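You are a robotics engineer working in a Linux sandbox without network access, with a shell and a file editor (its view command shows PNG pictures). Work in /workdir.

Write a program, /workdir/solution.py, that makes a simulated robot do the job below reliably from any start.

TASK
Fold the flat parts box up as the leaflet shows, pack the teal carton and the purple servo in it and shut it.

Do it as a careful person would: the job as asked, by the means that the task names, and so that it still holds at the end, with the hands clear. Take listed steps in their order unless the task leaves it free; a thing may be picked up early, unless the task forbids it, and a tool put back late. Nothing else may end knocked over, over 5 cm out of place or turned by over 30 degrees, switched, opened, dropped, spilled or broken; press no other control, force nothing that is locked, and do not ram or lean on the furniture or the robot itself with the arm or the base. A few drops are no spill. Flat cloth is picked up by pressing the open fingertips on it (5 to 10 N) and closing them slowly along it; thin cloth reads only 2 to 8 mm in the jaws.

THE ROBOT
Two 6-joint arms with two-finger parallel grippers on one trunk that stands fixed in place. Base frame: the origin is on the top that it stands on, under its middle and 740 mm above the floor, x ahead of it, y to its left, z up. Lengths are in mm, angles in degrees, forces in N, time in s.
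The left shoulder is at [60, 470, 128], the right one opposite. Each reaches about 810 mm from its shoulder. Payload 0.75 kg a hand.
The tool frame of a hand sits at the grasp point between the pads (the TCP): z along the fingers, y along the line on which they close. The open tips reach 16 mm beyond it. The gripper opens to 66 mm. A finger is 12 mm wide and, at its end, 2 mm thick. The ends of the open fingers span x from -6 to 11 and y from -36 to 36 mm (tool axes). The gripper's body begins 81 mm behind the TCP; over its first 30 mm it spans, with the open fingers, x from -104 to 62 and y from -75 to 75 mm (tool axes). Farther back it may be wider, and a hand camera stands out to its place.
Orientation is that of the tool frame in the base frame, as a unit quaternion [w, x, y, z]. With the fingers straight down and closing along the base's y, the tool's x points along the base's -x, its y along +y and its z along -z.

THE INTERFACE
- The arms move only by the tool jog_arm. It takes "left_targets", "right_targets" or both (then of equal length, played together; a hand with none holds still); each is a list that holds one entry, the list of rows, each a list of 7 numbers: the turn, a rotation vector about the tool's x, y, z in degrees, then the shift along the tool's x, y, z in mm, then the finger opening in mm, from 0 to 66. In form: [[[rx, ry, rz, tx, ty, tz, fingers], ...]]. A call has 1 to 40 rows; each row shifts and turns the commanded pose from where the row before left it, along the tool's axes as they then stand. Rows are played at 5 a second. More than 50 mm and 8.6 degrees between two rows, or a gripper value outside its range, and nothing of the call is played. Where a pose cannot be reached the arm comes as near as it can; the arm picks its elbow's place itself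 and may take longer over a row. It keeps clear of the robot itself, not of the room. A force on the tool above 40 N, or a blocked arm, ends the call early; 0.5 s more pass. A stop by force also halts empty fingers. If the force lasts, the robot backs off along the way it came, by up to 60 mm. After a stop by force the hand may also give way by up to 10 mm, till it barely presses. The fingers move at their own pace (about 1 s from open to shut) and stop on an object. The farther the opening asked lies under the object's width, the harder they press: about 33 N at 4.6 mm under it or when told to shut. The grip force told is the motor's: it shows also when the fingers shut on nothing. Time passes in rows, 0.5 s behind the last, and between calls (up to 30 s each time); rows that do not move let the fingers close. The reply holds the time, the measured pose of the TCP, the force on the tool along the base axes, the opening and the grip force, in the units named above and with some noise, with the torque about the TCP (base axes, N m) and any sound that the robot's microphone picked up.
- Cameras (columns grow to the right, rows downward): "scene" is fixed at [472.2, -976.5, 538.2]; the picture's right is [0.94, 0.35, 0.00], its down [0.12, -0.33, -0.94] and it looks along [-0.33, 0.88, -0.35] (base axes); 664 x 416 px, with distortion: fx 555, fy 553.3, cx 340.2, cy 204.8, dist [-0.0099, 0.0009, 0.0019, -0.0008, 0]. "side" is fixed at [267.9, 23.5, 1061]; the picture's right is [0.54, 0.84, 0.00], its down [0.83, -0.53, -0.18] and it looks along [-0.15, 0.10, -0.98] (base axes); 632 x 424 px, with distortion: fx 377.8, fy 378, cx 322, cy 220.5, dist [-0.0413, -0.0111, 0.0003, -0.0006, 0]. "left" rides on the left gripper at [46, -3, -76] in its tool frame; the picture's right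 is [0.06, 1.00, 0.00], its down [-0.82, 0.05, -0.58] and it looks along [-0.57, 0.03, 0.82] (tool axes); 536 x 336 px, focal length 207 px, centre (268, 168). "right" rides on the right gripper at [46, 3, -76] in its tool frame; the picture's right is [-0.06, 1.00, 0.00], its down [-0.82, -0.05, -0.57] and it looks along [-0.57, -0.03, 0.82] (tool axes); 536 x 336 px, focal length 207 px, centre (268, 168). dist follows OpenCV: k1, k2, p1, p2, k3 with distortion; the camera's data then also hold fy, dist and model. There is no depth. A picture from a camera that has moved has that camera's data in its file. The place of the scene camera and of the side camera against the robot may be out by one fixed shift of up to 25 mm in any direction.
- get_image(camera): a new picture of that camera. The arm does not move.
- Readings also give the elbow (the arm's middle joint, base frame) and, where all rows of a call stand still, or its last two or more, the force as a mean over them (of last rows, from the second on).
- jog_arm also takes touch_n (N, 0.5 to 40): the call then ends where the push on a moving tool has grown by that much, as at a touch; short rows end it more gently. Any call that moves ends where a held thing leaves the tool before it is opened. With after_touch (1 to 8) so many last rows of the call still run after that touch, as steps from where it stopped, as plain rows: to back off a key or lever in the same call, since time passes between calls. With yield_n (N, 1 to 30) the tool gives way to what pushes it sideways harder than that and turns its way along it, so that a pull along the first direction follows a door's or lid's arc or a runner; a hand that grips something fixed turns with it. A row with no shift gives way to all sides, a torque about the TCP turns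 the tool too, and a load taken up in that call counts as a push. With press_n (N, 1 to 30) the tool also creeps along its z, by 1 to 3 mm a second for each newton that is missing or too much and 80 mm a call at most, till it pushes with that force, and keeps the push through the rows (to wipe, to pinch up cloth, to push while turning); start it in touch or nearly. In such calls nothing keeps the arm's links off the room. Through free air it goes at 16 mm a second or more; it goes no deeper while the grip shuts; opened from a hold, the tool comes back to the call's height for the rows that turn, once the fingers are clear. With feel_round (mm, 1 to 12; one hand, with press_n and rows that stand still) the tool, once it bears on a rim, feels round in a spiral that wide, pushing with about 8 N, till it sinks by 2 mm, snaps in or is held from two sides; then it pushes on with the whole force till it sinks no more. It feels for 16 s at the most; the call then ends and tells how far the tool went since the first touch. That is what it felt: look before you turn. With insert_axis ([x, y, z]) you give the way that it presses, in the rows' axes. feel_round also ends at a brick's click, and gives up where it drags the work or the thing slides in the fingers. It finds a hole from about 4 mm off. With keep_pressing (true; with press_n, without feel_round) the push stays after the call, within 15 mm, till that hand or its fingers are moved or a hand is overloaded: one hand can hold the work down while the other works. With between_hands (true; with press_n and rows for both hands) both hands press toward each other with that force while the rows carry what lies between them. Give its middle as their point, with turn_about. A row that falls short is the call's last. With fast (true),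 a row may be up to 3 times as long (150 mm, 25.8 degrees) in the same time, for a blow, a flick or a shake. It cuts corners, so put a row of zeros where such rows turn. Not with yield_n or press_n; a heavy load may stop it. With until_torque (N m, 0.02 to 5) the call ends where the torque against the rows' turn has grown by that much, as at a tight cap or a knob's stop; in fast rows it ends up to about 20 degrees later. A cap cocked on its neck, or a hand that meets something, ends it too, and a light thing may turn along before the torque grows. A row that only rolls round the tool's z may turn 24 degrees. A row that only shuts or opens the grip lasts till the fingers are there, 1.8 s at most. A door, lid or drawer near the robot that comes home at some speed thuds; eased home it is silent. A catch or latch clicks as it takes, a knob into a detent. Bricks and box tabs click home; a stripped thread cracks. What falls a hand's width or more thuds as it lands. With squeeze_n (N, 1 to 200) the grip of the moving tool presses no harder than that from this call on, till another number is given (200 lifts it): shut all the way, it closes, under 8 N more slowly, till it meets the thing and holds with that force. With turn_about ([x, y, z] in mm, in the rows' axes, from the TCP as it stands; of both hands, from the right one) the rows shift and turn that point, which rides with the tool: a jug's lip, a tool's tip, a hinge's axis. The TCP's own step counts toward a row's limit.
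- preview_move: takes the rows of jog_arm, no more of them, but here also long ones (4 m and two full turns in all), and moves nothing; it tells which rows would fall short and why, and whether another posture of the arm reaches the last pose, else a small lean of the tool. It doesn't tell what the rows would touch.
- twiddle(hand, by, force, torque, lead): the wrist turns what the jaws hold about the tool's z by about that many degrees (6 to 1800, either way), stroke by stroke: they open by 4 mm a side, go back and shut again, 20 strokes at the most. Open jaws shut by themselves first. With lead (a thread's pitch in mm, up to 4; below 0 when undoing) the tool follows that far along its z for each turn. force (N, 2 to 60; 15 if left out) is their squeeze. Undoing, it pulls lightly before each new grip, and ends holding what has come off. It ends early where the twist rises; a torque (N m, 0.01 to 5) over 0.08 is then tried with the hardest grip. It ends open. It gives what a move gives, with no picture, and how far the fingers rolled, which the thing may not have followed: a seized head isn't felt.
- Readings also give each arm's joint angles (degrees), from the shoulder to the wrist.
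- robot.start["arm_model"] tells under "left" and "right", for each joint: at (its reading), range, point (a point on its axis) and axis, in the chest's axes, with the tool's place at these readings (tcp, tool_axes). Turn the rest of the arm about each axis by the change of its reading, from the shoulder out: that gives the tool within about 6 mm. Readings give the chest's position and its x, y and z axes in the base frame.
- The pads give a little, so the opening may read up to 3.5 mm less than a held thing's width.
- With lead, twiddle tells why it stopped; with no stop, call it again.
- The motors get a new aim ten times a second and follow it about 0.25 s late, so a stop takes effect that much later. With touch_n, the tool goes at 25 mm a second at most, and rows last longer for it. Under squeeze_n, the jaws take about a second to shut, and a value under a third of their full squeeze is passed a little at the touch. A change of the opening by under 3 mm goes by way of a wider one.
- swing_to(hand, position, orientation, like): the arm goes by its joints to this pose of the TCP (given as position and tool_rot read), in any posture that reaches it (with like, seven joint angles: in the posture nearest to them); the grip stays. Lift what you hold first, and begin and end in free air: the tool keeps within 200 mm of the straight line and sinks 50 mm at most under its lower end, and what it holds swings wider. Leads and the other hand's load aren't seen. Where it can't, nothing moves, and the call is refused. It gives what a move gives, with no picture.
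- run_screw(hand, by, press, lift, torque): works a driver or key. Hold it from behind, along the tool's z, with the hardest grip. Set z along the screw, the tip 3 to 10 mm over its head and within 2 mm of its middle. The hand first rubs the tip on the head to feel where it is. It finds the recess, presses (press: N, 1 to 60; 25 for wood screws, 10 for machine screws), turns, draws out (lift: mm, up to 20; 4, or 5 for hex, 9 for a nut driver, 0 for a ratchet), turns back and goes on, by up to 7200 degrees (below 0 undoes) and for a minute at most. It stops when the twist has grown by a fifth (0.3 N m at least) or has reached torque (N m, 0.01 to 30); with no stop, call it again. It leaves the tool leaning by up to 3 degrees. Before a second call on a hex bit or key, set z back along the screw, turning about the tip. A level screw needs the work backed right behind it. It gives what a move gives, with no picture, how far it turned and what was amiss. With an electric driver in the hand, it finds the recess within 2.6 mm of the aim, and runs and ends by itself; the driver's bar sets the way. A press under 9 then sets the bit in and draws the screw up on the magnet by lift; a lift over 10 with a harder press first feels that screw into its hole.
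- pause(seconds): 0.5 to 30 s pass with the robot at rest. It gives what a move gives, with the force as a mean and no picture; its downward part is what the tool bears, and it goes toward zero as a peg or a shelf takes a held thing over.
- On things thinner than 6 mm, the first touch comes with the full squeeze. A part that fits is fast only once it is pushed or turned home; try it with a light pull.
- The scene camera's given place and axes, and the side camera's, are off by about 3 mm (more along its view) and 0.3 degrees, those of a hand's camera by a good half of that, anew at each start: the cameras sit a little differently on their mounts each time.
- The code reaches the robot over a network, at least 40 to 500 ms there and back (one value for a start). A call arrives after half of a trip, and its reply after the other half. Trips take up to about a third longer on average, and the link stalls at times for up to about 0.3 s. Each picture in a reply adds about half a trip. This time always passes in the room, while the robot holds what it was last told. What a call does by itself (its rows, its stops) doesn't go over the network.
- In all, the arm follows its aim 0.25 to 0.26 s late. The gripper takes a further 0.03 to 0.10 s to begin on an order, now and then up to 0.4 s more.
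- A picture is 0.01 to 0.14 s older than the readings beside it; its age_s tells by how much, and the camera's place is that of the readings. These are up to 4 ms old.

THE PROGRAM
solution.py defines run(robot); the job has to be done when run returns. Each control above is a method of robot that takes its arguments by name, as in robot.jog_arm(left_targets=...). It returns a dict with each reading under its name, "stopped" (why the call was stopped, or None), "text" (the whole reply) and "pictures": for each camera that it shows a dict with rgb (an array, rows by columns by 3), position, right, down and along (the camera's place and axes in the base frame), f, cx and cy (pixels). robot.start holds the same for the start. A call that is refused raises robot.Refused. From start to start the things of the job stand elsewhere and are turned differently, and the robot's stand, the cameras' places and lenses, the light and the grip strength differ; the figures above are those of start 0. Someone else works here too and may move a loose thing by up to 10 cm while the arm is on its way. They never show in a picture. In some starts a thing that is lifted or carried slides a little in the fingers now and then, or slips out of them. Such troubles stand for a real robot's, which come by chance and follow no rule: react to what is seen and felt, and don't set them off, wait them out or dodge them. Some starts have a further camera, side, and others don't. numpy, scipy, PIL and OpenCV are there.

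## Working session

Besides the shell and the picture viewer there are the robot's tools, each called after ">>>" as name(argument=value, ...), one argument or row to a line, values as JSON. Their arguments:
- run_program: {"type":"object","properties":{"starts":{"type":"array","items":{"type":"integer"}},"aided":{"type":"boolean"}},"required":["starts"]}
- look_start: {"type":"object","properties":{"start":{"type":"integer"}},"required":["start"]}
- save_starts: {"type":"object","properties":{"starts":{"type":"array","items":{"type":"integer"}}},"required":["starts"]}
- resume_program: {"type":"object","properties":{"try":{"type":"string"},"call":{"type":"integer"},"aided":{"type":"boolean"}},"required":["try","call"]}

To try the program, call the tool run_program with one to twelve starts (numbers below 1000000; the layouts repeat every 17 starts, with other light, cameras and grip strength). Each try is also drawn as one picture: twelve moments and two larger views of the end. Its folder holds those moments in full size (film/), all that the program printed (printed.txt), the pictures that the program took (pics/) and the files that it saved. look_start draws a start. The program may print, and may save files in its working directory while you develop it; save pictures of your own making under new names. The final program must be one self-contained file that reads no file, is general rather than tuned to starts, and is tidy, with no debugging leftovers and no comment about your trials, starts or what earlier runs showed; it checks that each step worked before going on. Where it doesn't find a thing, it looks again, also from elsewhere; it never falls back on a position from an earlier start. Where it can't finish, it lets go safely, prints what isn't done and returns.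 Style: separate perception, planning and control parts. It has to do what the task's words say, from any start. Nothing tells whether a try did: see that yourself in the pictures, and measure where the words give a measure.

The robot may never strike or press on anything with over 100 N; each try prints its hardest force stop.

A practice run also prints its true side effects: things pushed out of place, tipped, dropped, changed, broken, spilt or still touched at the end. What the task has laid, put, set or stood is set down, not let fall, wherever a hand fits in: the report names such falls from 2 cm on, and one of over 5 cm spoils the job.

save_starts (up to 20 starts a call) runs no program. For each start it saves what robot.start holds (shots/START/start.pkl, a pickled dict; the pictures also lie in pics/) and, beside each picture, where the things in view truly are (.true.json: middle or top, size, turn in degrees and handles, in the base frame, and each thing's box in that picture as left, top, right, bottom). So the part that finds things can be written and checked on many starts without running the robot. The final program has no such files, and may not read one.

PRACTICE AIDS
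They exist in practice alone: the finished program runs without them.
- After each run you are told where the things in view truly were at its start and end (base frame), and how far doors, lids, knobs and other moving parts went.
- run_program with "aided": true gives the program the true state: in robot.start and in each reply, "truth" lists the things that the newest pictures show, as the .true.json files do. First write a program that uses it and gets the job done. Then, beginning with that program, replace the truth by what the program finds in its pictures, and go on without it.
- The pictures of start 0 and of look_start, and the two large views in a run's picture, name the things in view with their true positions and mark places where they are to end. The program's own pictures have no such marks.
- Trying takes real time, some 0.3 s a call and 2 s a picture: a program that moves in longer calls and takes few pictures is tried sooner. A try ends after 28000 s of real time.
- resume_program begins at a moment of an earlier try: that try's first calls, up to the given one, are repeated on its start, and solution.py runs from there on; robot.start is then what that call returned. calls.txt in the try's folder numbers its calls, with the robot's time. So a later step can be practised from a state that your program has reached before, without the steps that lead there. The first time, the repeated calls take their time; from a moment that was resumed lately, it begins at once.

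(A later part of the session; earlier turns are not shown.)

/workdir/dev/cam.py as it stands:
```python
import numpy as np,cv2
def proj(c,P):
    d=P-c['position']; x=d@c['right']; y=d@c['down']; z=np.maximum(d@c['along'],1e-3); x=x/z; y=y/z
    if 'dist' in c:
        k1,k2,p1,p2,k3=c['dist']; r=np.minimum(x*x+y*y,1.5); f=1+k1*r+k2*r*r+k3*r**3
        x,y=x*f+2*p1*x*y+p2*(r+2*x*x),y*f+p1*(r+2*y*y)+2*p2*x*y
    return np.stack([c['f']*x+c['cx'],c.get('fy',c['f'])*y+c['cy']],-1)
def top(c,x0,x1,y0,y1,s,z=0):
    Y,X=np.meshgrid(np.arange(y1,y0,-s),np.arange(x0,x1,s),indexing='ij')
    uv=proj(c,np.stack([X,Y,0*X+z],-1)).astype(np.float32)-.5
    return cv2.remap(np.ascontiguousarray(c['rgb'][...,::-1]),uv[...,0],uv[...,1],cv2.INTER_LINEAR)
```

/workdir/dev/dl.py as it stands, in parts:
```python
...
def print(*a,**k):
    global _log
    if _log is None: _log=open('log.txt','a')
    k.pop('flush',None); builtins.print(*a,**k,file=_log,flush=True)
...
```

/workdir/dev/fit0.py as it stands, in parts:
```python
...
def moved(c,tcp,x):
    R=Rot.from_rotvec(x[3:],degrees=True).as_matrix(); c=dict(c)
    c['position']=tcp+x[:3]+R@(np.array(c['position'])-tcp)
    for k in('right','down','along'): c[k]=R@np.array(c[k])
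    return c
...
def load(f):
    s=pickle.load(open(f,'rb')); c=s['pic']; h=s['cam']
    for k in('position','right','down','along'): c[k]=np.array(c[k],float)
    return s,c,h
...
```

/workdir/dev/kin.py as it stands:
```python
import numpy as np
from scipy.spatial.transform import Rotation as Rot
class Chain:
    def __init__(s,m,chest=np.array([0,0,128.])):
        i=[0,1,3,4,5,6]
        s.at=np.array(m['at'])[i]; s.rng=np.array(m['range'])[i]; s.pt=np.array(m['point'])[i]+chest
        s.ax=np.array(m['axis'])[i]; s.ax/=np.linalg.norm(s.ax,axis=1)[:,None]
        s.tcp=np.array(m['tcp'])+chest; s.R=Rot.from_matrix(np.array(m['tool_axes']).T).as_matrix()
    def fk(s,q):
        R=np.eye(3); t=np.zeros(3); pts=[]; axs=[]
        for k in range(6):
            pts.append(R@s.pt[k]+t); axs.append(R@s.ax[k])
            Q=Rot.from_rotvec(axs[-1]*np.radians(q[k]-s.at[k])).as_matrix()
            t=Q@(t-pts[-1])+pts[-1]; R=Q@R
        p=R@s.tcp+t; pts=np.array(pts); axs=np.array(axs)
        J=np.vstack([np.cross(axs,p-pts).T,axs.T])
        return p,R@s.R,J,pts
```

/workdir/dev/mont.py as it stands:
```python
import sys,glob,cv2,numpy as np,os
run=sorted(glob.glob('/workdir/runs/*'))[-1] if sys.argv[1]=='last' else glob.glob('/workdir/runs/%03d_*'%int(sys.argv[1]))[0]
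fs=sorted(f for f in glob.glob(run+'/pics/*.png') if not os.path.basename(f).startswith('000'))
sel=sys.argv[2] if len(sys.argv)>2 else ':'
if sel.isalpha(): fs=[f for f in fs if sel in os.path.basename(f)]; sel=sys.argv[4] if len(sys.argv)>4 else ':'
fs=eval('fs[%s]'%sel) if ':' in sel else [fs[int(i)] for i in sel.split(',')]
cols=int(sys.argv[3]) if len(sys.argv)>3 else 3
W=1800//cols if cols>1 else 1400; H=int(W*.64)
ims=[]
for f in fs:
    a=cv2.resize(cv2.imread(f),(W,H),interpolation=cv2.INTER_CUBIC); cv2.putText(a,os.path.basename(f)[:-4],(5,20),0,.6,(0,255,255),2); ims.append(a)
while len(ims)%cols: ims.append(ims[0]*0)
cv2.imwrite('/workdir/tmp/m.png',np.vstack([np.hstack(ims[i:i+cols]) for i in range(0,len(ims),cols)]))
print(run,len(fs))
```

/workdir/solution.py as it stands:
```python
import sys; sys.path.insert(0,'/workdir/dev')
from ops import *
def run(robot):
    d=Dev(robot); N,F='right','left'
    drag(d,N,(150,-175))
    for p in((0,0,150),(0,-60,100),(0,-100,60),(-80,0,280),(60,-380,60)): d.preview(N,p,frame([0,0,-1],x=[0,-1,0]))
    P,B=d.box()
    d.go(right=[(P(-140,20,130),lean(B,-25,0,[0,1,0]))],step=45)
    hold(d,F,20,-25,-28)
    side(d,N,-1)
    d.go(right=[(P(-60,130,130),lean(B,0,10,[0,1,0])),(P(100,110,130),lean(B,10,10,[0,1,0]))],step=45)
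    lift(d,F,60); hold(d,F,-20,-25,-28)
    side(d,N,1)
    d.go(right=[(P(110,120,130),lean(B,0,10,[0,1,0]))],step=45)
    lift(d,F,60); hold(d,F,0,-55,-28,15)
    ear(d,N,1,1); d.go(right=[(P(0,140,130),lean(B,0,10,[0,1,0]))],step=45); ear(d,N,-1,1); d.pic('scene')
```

View /workdir/tmp/f25.png

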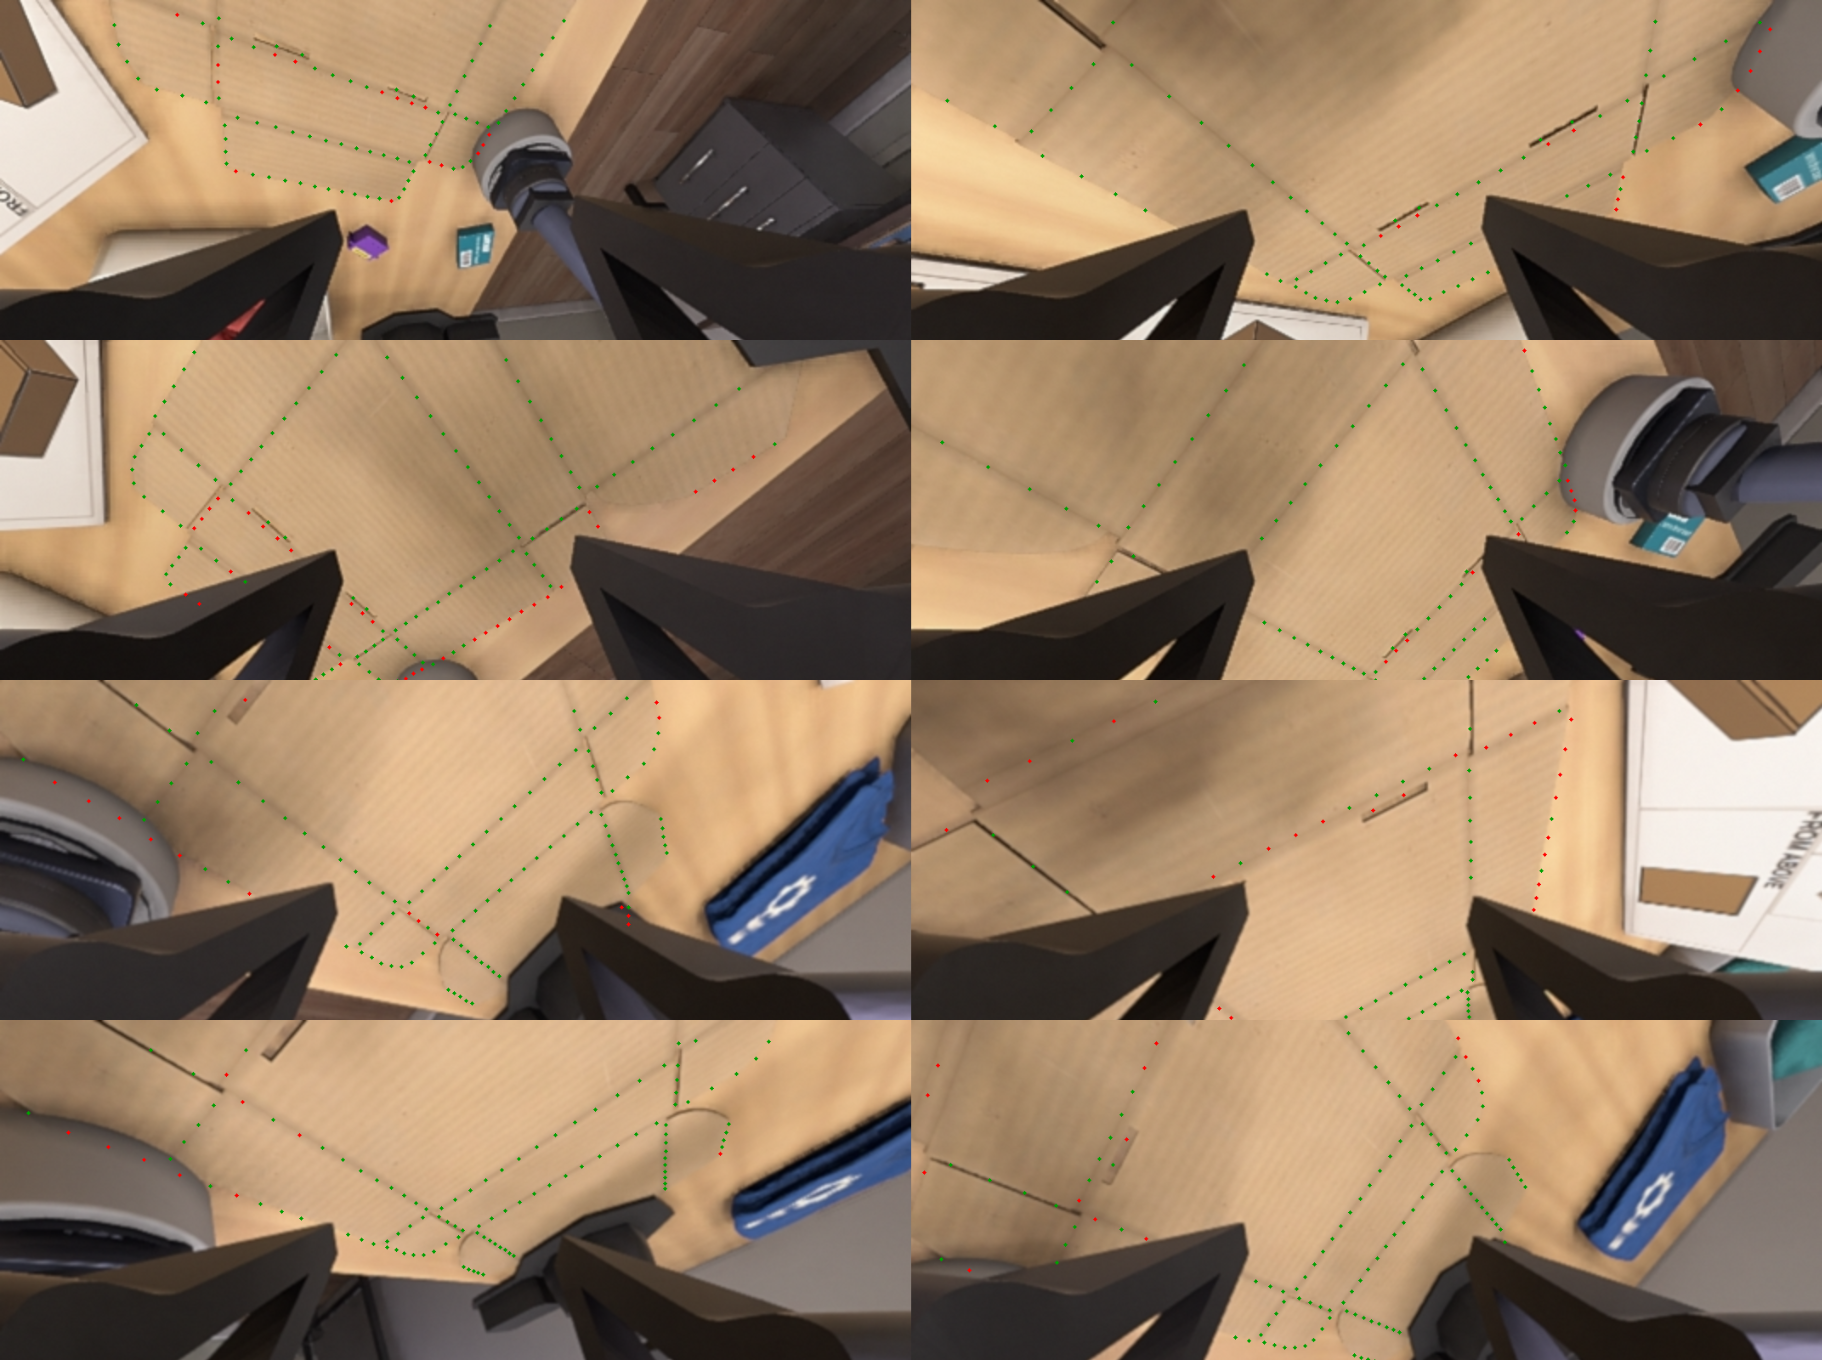

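```bash
cd /workdir; cat > dev/reg0.py <<'E'
from fit0 import *
from kin import Chain
out=pickle.load(open('/workdir/tmp/fits.pkl','rb'))
np.set_printoptions(precision=2)
for run in('start0','start25','start44'):
  arm=pickle.load(open(f'/workdir/runs/014_{run}/arm.pkl','rb'))
  for h in('left','right'):
    ch=Chain(arm[h]); D=[]
    for f,hh,x,cov,g,v,B,o in out:
        if run+'/' in f and hh==h and g>55 and g>.7*v:
            s,c,_=load(f); q=np.array(s['r'][h+'_joint angles'])[[0,1,3,4,5,6]]; p,R,J,pts=ch.fk(q)
            J=J.copy(); J[:3]*=np.pi/180
            w,*v3=s['r'][h+'_tool_rot']; Rr=Rot.from_quat([*v3,w]).as_matrix()
            # gravity torque
            ms=[(1,.8,(pts[1]+pts[2])/2),(2,.6,(pts[2]+pts[4])/2),(5,.8,p-R[:,2]*110+R[:,0]*0)]
            tau=np.array([sum(m*9.81*np.cross(c_-pts[k],[0,0,-1])@J[3:,k]/1000 for j,m,c_ in ms if j>=k) for k in range(6)])
            D.append((J,x,cov,tau,R,p-np.array(s['r'][h+'_position']),Rot.from_matrix(R@Rr.T).as_rotvec(degrees=True)))
    if len(D)<8: continue
    for name in('const','off','off+g','off+g+tool'):
        A=[];y=[];AA=[]
        for J,x,cov,tau,R,dp,dr in D:
            M=np.eye(6) if name=='const' else J
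            if 'g' in name: M=np.c_[M,J*tau*np.array([0,.1,.2,1,1,0])]
            if 'tool' in name: M=np.c_[M,np.block([[R,0*R],[0*R,R*.3]])]
            if name!='const': M=np.c_[M,np.eye(6)[:,:3]*.5]
            Wm=np.linalg.cholesky(np.linalg.inv(cov+np.diag([.5,.5,.5,.15,.15,.15])**2)).T; A.append(Wm@M); y.append(Wm@x); AA.append(M)
        A=np.vstack(A);y=np.concatenate(y); th=np.linalg.solve(A.T@A+np.eye(A.shape[1])/4,A.T@y)
        res=np.array([d[1]-M@th for d,M in zip(D,AA)])
        print(run,h,len(D),name,'rms',res.std(0),'th',th if name in('off','off+g+tool') else '')
    print('   fk-read',np.mean([d[5] for d in D],0),np.std([d[5] for d in D],0),np.mean([d[6] for d in D],0))
acc=0;wt=0
Y,X=np.meshgrid(np.arange(360,-220,-.5),np.arange(-170,170,.5),indexing='ij')
for f,h,x,cov,g,v,B,o in out:
    if g<60 or g<.72*v: continue
    s,c,_=load(f); cc=moved(c,np.array(s['r'][h+'_position']),x); P=np.stack([X,Y,0*X+3],-1)@B.T+o
    uv=np.clip(proj(cc,P)-.5,-9,999).astype(np.float32); im=cv2.remap(c['rgb'],uv,None,cv2.INTER_CUBIC).astype(np.float32)
    d=P-cc['position']; z=d@cc['along']; ok=(im[...,0]>90)&(im[...,0]>1.2*im[...,2])&(z>20)
    ok=cv2.erode(cv2.morphologyEx(ok.astype(np.uint8),cv2.MORPH_CLOSE,np.ones((11,11))),np.ones((15,15))); w=ok*(cc['position'][2]/np.maximum(z,20)**3*1e4)**2
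    L=np.log(im+8); L=L-cv2.GaussianBlur(L*ok[...,None],(0,0),25)/(cv2.GaussianBlur(ok.astype(np.float32),(0,0),25)+1e-6)[...,None]
    acc=acc+L*w[...,None]; wt=wt+w
T=acc/(wt[...,None]+1e-9); np.save('/workdir/tmp/T.npy',T)
a=np.clip(140+T[...,1]*700,0,255); b=np.clip(128+(T[...,2]-T[...,1])*2000,0,255)
cv2.imwrite('/workdir/tmp/m.png',np.hstack([a,b]).astype(np.uint8))
E
cd dev; python3 reg0.py
```

```text
start0 left 8 const rms [1.89 2.51 1.69 0.63 0.72 0.37] th 
start0 left 8 off rms [1.85 2.19 1.34 0.51 0.49 0.25] th [ 0.58  0.33 -0.51 -0.58 -0.84 -2.3  -5.75 -2.04 -4.59]
start0 left 8 off+g rms [1.84 2.18 1.06 0.51 0.45 0.26] th 
start0 left 8 off+g+tool rms [1.98 1.91 0.87 0.43 0.47 0.22] th [ 0.7  -0.73  0.49 -0.65 -0.92 -1.96  0.    3.04 -1.37  0.07 -0.23  0.   -0.14  0.63  2.7   0.86  0.43  0.59 -4.49 -0.92 -1.28]
   fk-read [ 0.13 -0.05  0.12] [0.24 0.12 0.23] [-0.03 -0.04  0.04]
start0 right 12 const rms [2.3  1.55 4.88 0.68 0.6  0.63] th 
start0 right 12 off rms [1.21 1.69 4.56 0.6  0.38 0.17] th [ 0.5   0.26 -0.05 -1.79 -1.07  3.31 -8.45  1.45  5.24]
start0 right 12 off+g rms [1.27 1.65 4.51 0.62 0.36 0.16] th 
start0 right 12 off+g+tool rms [1.09 1.73 4.4  0.62 0.26 0.17] th [ 0.63 -0.75  2.27 -1.82 -1.38  3.19  0.    1.24 -3.29  0.69  1.27  0.   -0.35 -0.4   0.18 -0.01  0.83  0.96 -7.    2.02  2.04]
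   fk-read [-0.11  0.02  0.06] [0.35 0.12 0.35] [0.   0.02 0.03]
start25 left 14 const rms [3.4  2.19 2.12 0.48 0.53 0.82] th 
start25 left 14 off rms [1.3  1.91 2.17 0.46 0.25 0.24] th [ 0.23 -1.13  1.18  1.59 -2.95 -0.25 -1.31  2.82  1.21]
start25 left 14 off+g rms [1.22 1.87 2.12 0.47 0.28 0.23] th 
start25 left 14 off+g+tool rms [1.32 1.26 2.1  0.46 0.22 0.18] th [ 0.39 -1.66  0.61  1.85 -2.93 -0.23  0.    1.08  0.47  0.35  0.16  0.    1.7   1.87 -2.29 -0.71  0.85  0.07 -1.59  1.84 -1.92]
   fk-read [0.04 0.03 0.02] [0.29 0.22 0.33] [-0.01 -0.01  0.01]
start25 right 14 const rms [3.6  1.58 1.99 1.09 1.13 0.67] th 
start25 right 14 off rms [2.91 1.38 1.34 0.4  0.78 0.3 ] th [ -0.4    0.61  -0.02  -0.15  -1.86  -4.54 -16.91   6.63   3.  ]
start25 right 14 off+g rms [2.88 1.37 1.29 0.41 0.76 0.3 ] th 
start25 right 14 off+g+tool rms [2.62 0.98 1.49 0.33 0.63 0.29] th [ -0.35   0.43  -0.87  -0.08  -1.65  -4.13   0.     1.29   1.37   0.02  -0.23   0.     0.19   1.68  -2.07   1.58  -0.82  -1.24 -13.57   8.87   1.07]
   fk-read [0.04 0.08 0.04] [0.16 0.14 0.24] [0.05 0.01 0.01]
start44 left 14 const rms [2.1  1.65 3.04 0.59 0.42 0.28] th 
start44 left 14 off rms [1.61 1.69 3.05 0.49 0.39 0.26] th [-0.41  0.26  0.25  0.27 -0.77  1.95 -8.96 -1.69  7.86]
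start44 left 14 off+g rms [1.63 1.63 3.12 0.49 0.39 0.27] th 
start44 left 14 off+g+tool rms [1.35 1.61 3.2  0.55 0.27 0.29] th [-0.32  0.63  2.04  0.33 -0.51  1.81  0.   -0.08 -3.07 -0.27  0.1   0.    0.17  0.48 -3.18 -0.89 -0.9  -0.54 -8.33 -3.64  5.36]
   fk-read [ 0.07 -0.04  0.06] [0.36 0.17 0.23] [-0.02 -0.02  0.02]
start44 right 10 const rms [3.79 3.42 1.59 0.56 0.66 1.02] th 
start44 right 10 off rms [0.97 2.4  1.97 0.82 0.31 0.28] th [ 1.66  1.45 -0.7  -5.21  0.93 -2.7   5.63  7.2  -0.55]
start44 right 10 off+g rms [0.93 2.44 1.75 0.86 0.29 0.28] th 
start44 right 10 off+g+tool rms [1.01 2.36 1.74 0.85 0.29 0.29] th [ 1.62  1.74 -1.17 -5.12  0.98 -2.5   0.   -0.7   0.53  0.44  0.07  0.   -1.27  0.18  1.25  0.05 -0.05 -0.75  6.19  3.74  0.61]
   fk-read [ 0.   -0.12  0.09] [0.22 0.19 0.22] [ 0.02  0.02 -0.01]
```

View /workdir/tmp/m.png

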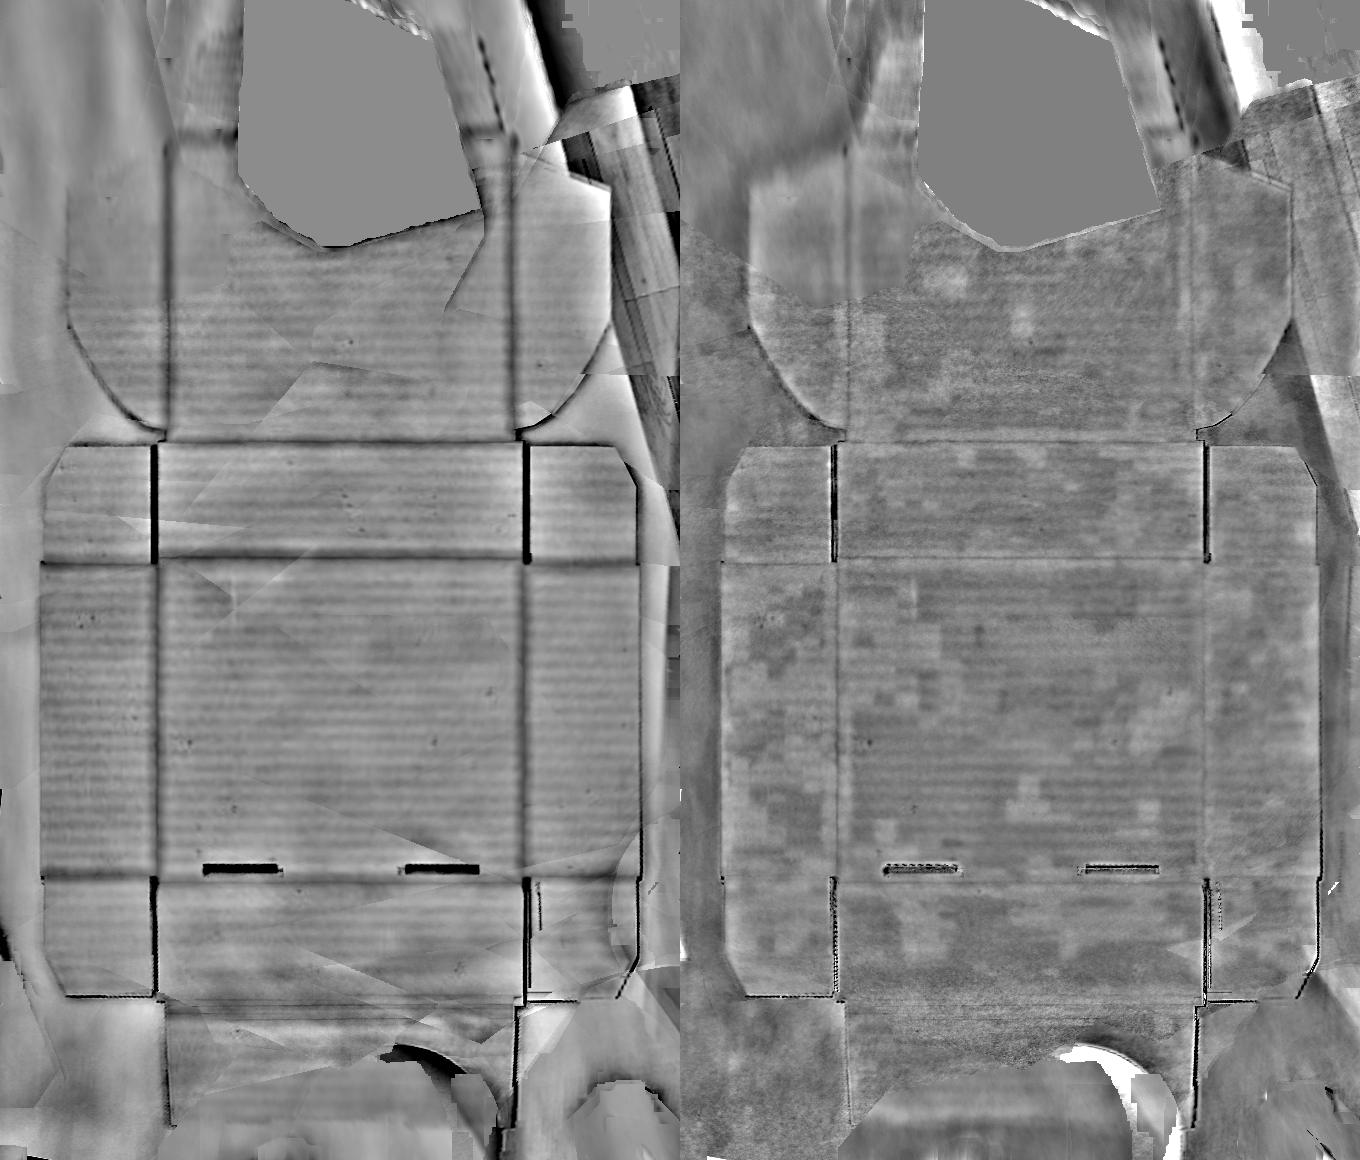

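```bash
cd /workdir; dev/L 011 | grep -n PIC | tail -22 | cut -c1-120; ls runs/011_start12/pics | tr '\n' ' '; python3 dev/mont.py 11 -6: 3; cat runs/011_start12/solution.py | head -50
```

```text
2: PIC 1 ([117.0, -171.0, 2.0], 172.0, 0) {}
12: PIC 2 ([115.0, -171.0, 2.0], 171.0, 0) {'left side': 1.0}
14: PIC 3 ([115.0, -171.0, 2.0], 171.0, 0) {'left side': 1.0}
21: PIC 4 ([105.0, -172.0, 2.0], 168.0, 0) {'left side': 130.9}
22: PIC 5 ([105.0, -172.0, 2.0], 168.0, 0) {'left side': 131.7}
24: PIC 6 ([105.0, -172.0, 2.0], 168.0, 0) {'left side': 76.7}
26: PIC 7 ([105.0, -172.0, 2.0], 168.0, 0) {'left side': 134.5, 'left front ear': -0.6, 'left back ear': -0.6}
28: PIC 8 ([105.0, -172.0, 2.0], 168.0, 0) {'left side': 79.9, 'left front ear': -0.6, 'left back ear': -0.6}
30: PIC 9 ([104.0, -172.0, 2.0], 168.0, 0) {'left side': 134.8, 'left front ear': -1.2, 'left back ear': -1.2}
32: PIC 10 ([104.0, -172.0, 2.0], 168.0, 0) {'left side': 80.2, 'left front ear': -1.2, 'left back ear': -1.2}
34: PIC 11 ([104.0, -173.0, 2.0], 168.0, 0) {'left side': 134.5, 'left front ear': -1.2, 'left back ear': -1.1}
36: PIC 12 ([104.0, -173.0, 2.0], 168.0, 0) {'left side': 80.2, 'left front ear': -1.2, 'left back ear': -1.1}
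39: PIC 14 ([104.0, -173.0, 2.0], 168.0, 0) {'left side': 80.1, 'left front ear': -1.1, 'left back ear': -1.1}
022_right.json 022_right.png 023_right.json 023_right.png 031_right.json 031_right.png 033_right.json 033_right.png 038_right.json 038_right.png 041_right.json 041_right.png 043_right.json 043_right.png 047_right.json 047_right.png 049_right.json 049_right.png 053_right.json 053_right.png 055_right.json 055_right.png 059_right.json 059_right.png 061_right.json 061_right.png 066_right.json 066_right.png 067_scene.json 067_scene.png /workdir/runs/011_start12 6
import sys; sys.path.insert(0,'/workdir/dev')
from dl import *
def run(robot):
    d=Dev(robot); d.pic('right'); P,B=d.box(); N,F='right','left'
    RR=frame(B@[.6,0,-1],x=B@[0,1,0]); fy=33*np.sign(RR[:,1]@B@[-1,0,0])
    T=lambda x,z,R=RR: (tcp(P(x,15,z),R,fy),R,66)
    def A(a,r=42,R=RR):
        a=np.radians(a); return T(-91.5-r*np.cos(a)-1.5*np.sin(a),1.5+r*np.sin(a),R)
    tip=lambda: B.T@(d.pose(N)[0]+d.pose(N)[1]@[0,fy,15.5]-P(0,0,0))
    print(robot.preview_move(right_targets=[[[0,0,0,0,0,-10,66]]])['text'])
    d.go(right=[T(-163,8)],tag='low'); print(tip())
    d.press(N,3,rows=5,tag='table'); print(tip())
    c=d.cmd[N][0]
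    d.press(N,2,ways=[(c+B@[-150-tip()[0]+8,0,0],)],step=4,tag='slide'); print(tip())
    c=d.cmd[N][0]
    d.press(N,6,axis=B@[1,0,0],ways=[(None,)]*3+[(c+[0,0,12],),(c+[0,0,42]+B@[10,0,0],)],step=3,tag='lift'); print(tip()); d.pic(N)
    d.go(right=[T(-175,35)],tag='off'); d.pic(N); P,B=d.box()
    d.go(right=[T(-165,8)],tag='low'); print(tip())
    d.press(N,2,rows=4,tag='table'); print(tip())
    d.go(right=[T(-135,2)]+[A(a) for a in range(20,141,15)],step=10,tag='fold'); print(tip()); d.pic(N)
    for w in (5,10,30,30):
        d.wait(w); d.pic(N)
        d.go(right=[A(110),A(80),T(-140,38)],step=25,tag='back'); d.pic(N)
        d.go(right=[A(80),A(110),A(125),A(140)],step=15,tag='fold')
    d.go(right=[A(110),A(80),T(-140,38)],step=25,tag='back'); d.wait(30); d.pic(N,'scene')
```

View /workdir/tmp/m.png

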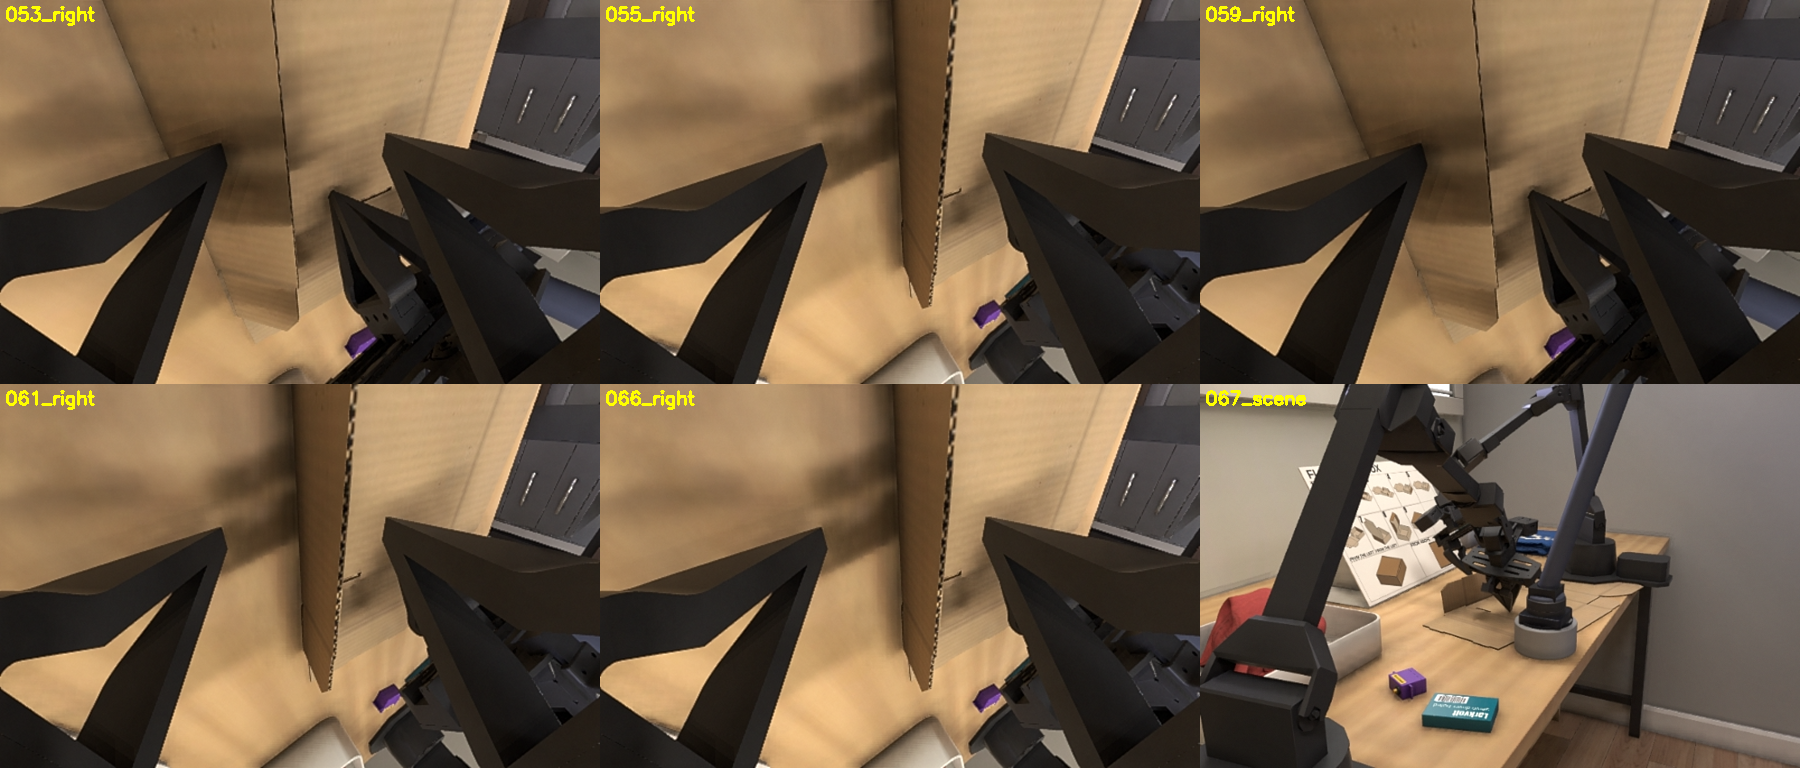

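```bash
cd /workdir/dev; cat > reg1.py <<'E'
from fit0 import *
from kin import Chain
out=pickle.load(open('/workdir/tmp/fits.pkl','rb'))
for run,h in(('start0','right'),('start44','left'),('start25','right')):
    arm=pickle.load(open(f'/workdir/runs/014_{run}/arm.pkl','rb')); ch=Chain(arm[h]); prev=None; print(run,h)
    for f,hh,x,cov,g,v,B,o in out:
        if run+'/' in f and hh==h:
            s,c,_=load(f); r=s['r']; q=np.array(r[h+'_joint angles'])[[0,1,3,4,5,6]]; p,R,J,pts=ch.fk(q)
            tau=J[:3].T@np.array(r[h+'_ft_force'])/1000+J[3:].T@np.array(r[h+'_wrist_torque'])
            J=J.copy(); J[:3]*=np.pi/180
            if g>55 and g>.7*v: print(x,'dq',np.linalg.solve(J,x),'tau',tau,'mv',(q-prev).round().astype(int) if prev is not None else '')
            prev=q
E
python3 reg1.py | sed 's/  */ /g'
```

```text
start0 right
[-7.3 2.5 6.5 0.7 0.6 -0.9] dq [ 1. -0.4 -0.7 -0.3 1. 2.1] tau [-0.7 -0.4 2.3 0.2 1.6 0.1] mv 
[-2.9 4.1 8.9 -0.5 -0.4 -1.9] dq [ 1.2 0.4 -2.5 -3.1 2.1 4.7] tau [-0.6 2.7 1.1 -0.1 -0.3 0.1] mv [ 5 -16 -9 -16 27 -29]
[-3. 5.6 -3. 0.4 -0.1 -2.3] dq [ 1.2 0.4 0.2 -2.1 -2.1 3.9] tau [ 0.2 2.9 1.6 -0.3 0.2 -0.1] mv [-4 0 -5 12 5 61]
[-0.8 6. -4.5 1. -0.3 -2.6] dq [ 0.7 0.3 0.6 -1.3 -2.2 3.2] tau [ 0.7 2.3 5.1 0.1 3.2 -0. ] mv [ 4 12 -22 -13 22 16]
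[-4.3 5.1 1.4 0.7 0.1 -1.5] dq [ 1.1 0.3 -0.4 -3.2 -0.7 5.2] tau [ 0.1 0.9 -2.9 -0. -1.5 -0.1] mv [ -2 -8 41 0 -48 -38]
[-8.3 3.4 0.3 1.7 0.7 -1. ] dq [ 1.1 0. 0.5 -3.5 -1.4 5.8] tau [-0.9 0. 2.8 0.2 1.3 0.1] mv [ 6 9 -8 -28 -2 80]
[-3.3 4.1 2.8 0.1 -1.5 -2.9] dq [ 1.5 -0.1 -0.4 -2.9 -0.8 4.7] tau [ 0.3 1.4 3.9 -0.1 2.4 0.1] mv [ -8 -4 -26 33 49 -153]
[-3.8 5.5 7.9 -0.2 -0.7 -2.4] dq [ 1.5 0.9 -2.9 -3.3 1.7 4.7] tau [ 0. 1.5 4.2 -0.1 3. 0. ] mv [ 1 2 -4 -4 -12 24]
[-0.7 3.8 -4.5 -0.4 -0.5 -2.6] dq [ 0.8 0.1 0.5 -1.4 -2. 3.3] tau [-1.2 0.4 -3.6 0.2 -2.8 -0.1] mv [-3 -5 15 22 6 37]
[-2.2 4.1 -5.2 1.2 -0. -2.2] dq [ 0.8 -0.3 1.9 -1.2 -3.4 2.8] tau [-0.6 3.6 2.3 -0.4 0.3 -0. ] mv [ -8 -1 -8 26 -1 -23]
[-0.6 7.8 -1.6 0.9 0.3 -1.8] dq [ 0.7 1. -0.7 -1.3 -1.2 3.1] tau [-0.3 -0.1 -3.9 0. -2.4 0. ] mv [ 4 -18 22 -12 -4 16]
[-3.6 1.8 5.6 -0.4 -1. -2.7] dq [ 1.6 -0.4 -0.7 -3.3 -0.3 5.1] tau [ 0.9 0.7 3.4 -0.3 2.1 -0.1] mv [ -7 4 -7 18 11 -92]
start44 left
[ 1.2 -3.1 1.1 -0.1 1.7 2.1] dq [-0.2 0.5 -0.8 0.7 0.1 2.2] tau [ 0.8 0.9 3.5 -0.3 2.6 -0. ] mv 
[-1.5 -2. 1.6 0.5 0.6 2.7] dq [ 0.5 -0.3 0.1 -0.6 -0.9 3.4] tau [ 0. -1.6 -1.6 0.3 -0.2 -0.1] mv [-6 3 11 14 -4 76]
[ 1.2 -2.6 1.2 0.2 1.5 2.5] dq [-0.1 0.3 -0.5 0.4 -0.1 2.7] tau [ 0.8 0.2 3.1 -0.4 2.5 -0.1] mv [ 2 11 -10 -4 -6 -71]
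[-6.3 2.5 2.7 -0.3 0.5 2.8] dq [ 1. -0.4 0. -0.8 1.4 4.1] tau [ 0.3 -0.2 -3. -0.2 -1.7 0. ] mv [ 18 -4 17 -53 -12 44]
[-1.4 -3.1 4.2 0.9 0.8 2.5] dq [ 0.7 0.1 -1.2 -1.6 0.2 4.5] tau [-1. 0.5 -3.5 0.2 -2.8 -0.1] mv [-19 -8 -11 56 13 44]
[ 2.2 -2.7 1.2 0.1 1.7 2.2] dq [-0.2 0.3 -0.5 0.5 -0.2 2.3] tau [-0.8 1. -3. 0.3 -2.4 -0.1] mv [ -3 -4 9 3 -3 -96]
[ 0.6 -0.9 0.2 -0.6 0.8 2.2] dq [ 0.1 -0.3 0.7 -0.1 -1.3 2.4] tau [ 0.2 1. 3.7 -0.3 2.2 0.1] mv [ 8 11 -10 -17 -6 68]
[-2.1 -2. 2.4 -0.2 1.3 2.1] dq [ 0.4 0.2 -0.8 -0.5 0.8 3.1] tau [-0.4 0.5 -3.6 0. -2.3 0.1] mv [ 8 -4 10 -20 -11 -77]
[-2.1 0.9 -9.2 -1.6 0.6 2.4] dq [ 0.2 -1.6 4.5 0.2 -4.7 2.1] tau [-0.1 2.9 1.2 -0.2 -0.5 -0. ] mv [ -4 -6 -15 10 32 116]
[-0.5 -3.3 1.5 0. 1. 2.4] dq [ 0.2 0.7 -1.6 -0.4 1.2 3. ] tau [0.2 0.3 3.2 0.2 2.4 0.1] mv [ 5 14 1 -11 -21 -32]
[-3.1 0.1 1.8 -0.6 0.5 1.8] dq [ 0.5 -0.3 0.2 -0.7 -0. 2.6] tau [ 0. 3.1 1.3 0.2 -0.3 0. ] mv [ 2 0 -13 -7 13 39]
[ 1. -2. 2.2 0.4 1.2 2.4] dq [ 0.2 -0. -0.4 -0.7 -0.3 3.5] tau [-0.6 0.7 -3.2 0.2 -2.3 -0.1] mv [-13 -15 39 48 -22 -95]
[-0.7 -0.4 1.3 -0.4 0.7 2.2] dq [ 0.4 -0.4 0.5 -0.9 -1. 3.1] tau [-0.2 3.9 2.3 -0.3 0.1 0.1] mv [ 0 -4 -7 -16 3 68]
[-1.3 -1.9 -1.6 -0.7 0.5 1.9] dq [ 0.3 -0.1 0.7 -0.4 -1.1 2.4] tau [-0.7 2.8 5.4 -0.1 4. 0. ] mv [ 11 22 -46 -24 34 4]
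start25 right
[ 1.4 8.1 0.4 2. -1.9 2.9] dq [ 0.8 0.7 -0.7 -0.1 -1.4 -3.1] tau [ 0.2 -1.1 -1.3 0.3 0.1 0. ] mv 
[-3.8 8.4 3. -0.4 -3.4 2.9] dq [ 3.3 0.2 -0.7 -5.2 -1.2 3.3] tau [-0.3 -1.7 -2.1 0.1 -0.4 0.1] mv [ 8 -6 38 -15 -53 58]
[-4.9 9.6 -1.6 1.1 -0.8 3.9] dq [ 2. 0.6 -0.2 -0.3 -1.7 -1.9] tau [0.2 0.5 1.1 0.2 0.1 0. ] mv [ 10 -4 -24 -11 52 -65]
[-2.9 7.4 -0.9 1.8 -3.1 3.1] dq [ 2.8 -0.5 0.5 -0.7 -3.1 -1.4] tau [-0.4 -0.1 -2.6 0.2 -1.2 -0. ] mv [-20 -7 20 23 -18 66]
[-1.1 8.6 -1.6 1.1 -0.1 4.2] dq [ 0.3 0.9 -0.5 0.6 -1.4 -4.1] tau [-0.4 0.4 2.5 -0.1 1.3 0. ] mv [ 23 16 -21 -23 6 -73]
[ 2.4 4.1 -4.5 2.5 -1.4 2.9] dq [-0.3 0.2 1. 1. -2.2 -4.7] tau [ 0.3 0.4 2. -0.4 1.2 -0. ] mv [-23 2 -4 24 4 -50]
[-5.6 9.6 0.7 0.1 -1.8 3.9] dq [ 2.9 0.6 -0.3 -1.5 -1.1 -0.8] tau [ 0.1 -0.2 -1.9 0. -1.3 0. ] mv [ 19 -17 15 -32 -10 81]
[ 2.7 8.3 -1.8 0.2 1. 4.8] dq [-1.6 0.9 -0.6 2.2 -1.8 -6.3] tau [-0.4 0.7 3.3 0.3 1.5 0. ] mv [ 12 13 -21 -7 14 -40]
[-5.8 10.5 0.4 0.9 -2.1 3.4] dq [ 3.3 0.4 -0.5 -1.4 -1.6 -0.1] tau [-0.1 0.1 -2.8 0.1 -1.6 -0.1] mv [-21 -2 18 24 -7 56]
[-9.1 8.1 1.6 -1.2 -1.7 4.9] dq [ 2.9 0.5 -0.5 -1.7 0.3 -1.5] tau [-0.1 -1.3 -1.3 -0.1 0.1 0.1] mv [ 14 5 7 -32 -22 30]
[-0.1 5.4 -2.7 2.4 -2.3 2.8] dq [ 0.9 -0.3 0.7 0.4 -2.5 -3.5] tau [ 0.8 0.5 3. -0.6 1.2 -0. ] mv [-32 2 -4 49 22 -75]
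[-8.7 8.1 2.1 -0.3 -2.6 3.5] dq [ 4.7 0.2 0. -4.5 -0.1 3.4] tau [ 0.1 -0.1 -2.2 -0.1 -1.2 0.1] mv [ 28 -23 21 -44 -32 17]
[-2.1 9. -2.3 2. -2. 3.3] dq [ 2. 0.3 0. -0.3 -2.5 -2.2] tau [ 0.7 0.3 2.6 -0.4 1.1 -0.1] mv [-18 17 -21 39 35 26]
[-3.1 7.7 -1.1 1.3 -2.3 3.4] dq [ 2. 0.1 0.2 -1. -2.3 -1.4] tau [-0.5 -1. -1.1 0. 0.1 0.1] mv [ 7 8 3 -7 -21 -45]
```

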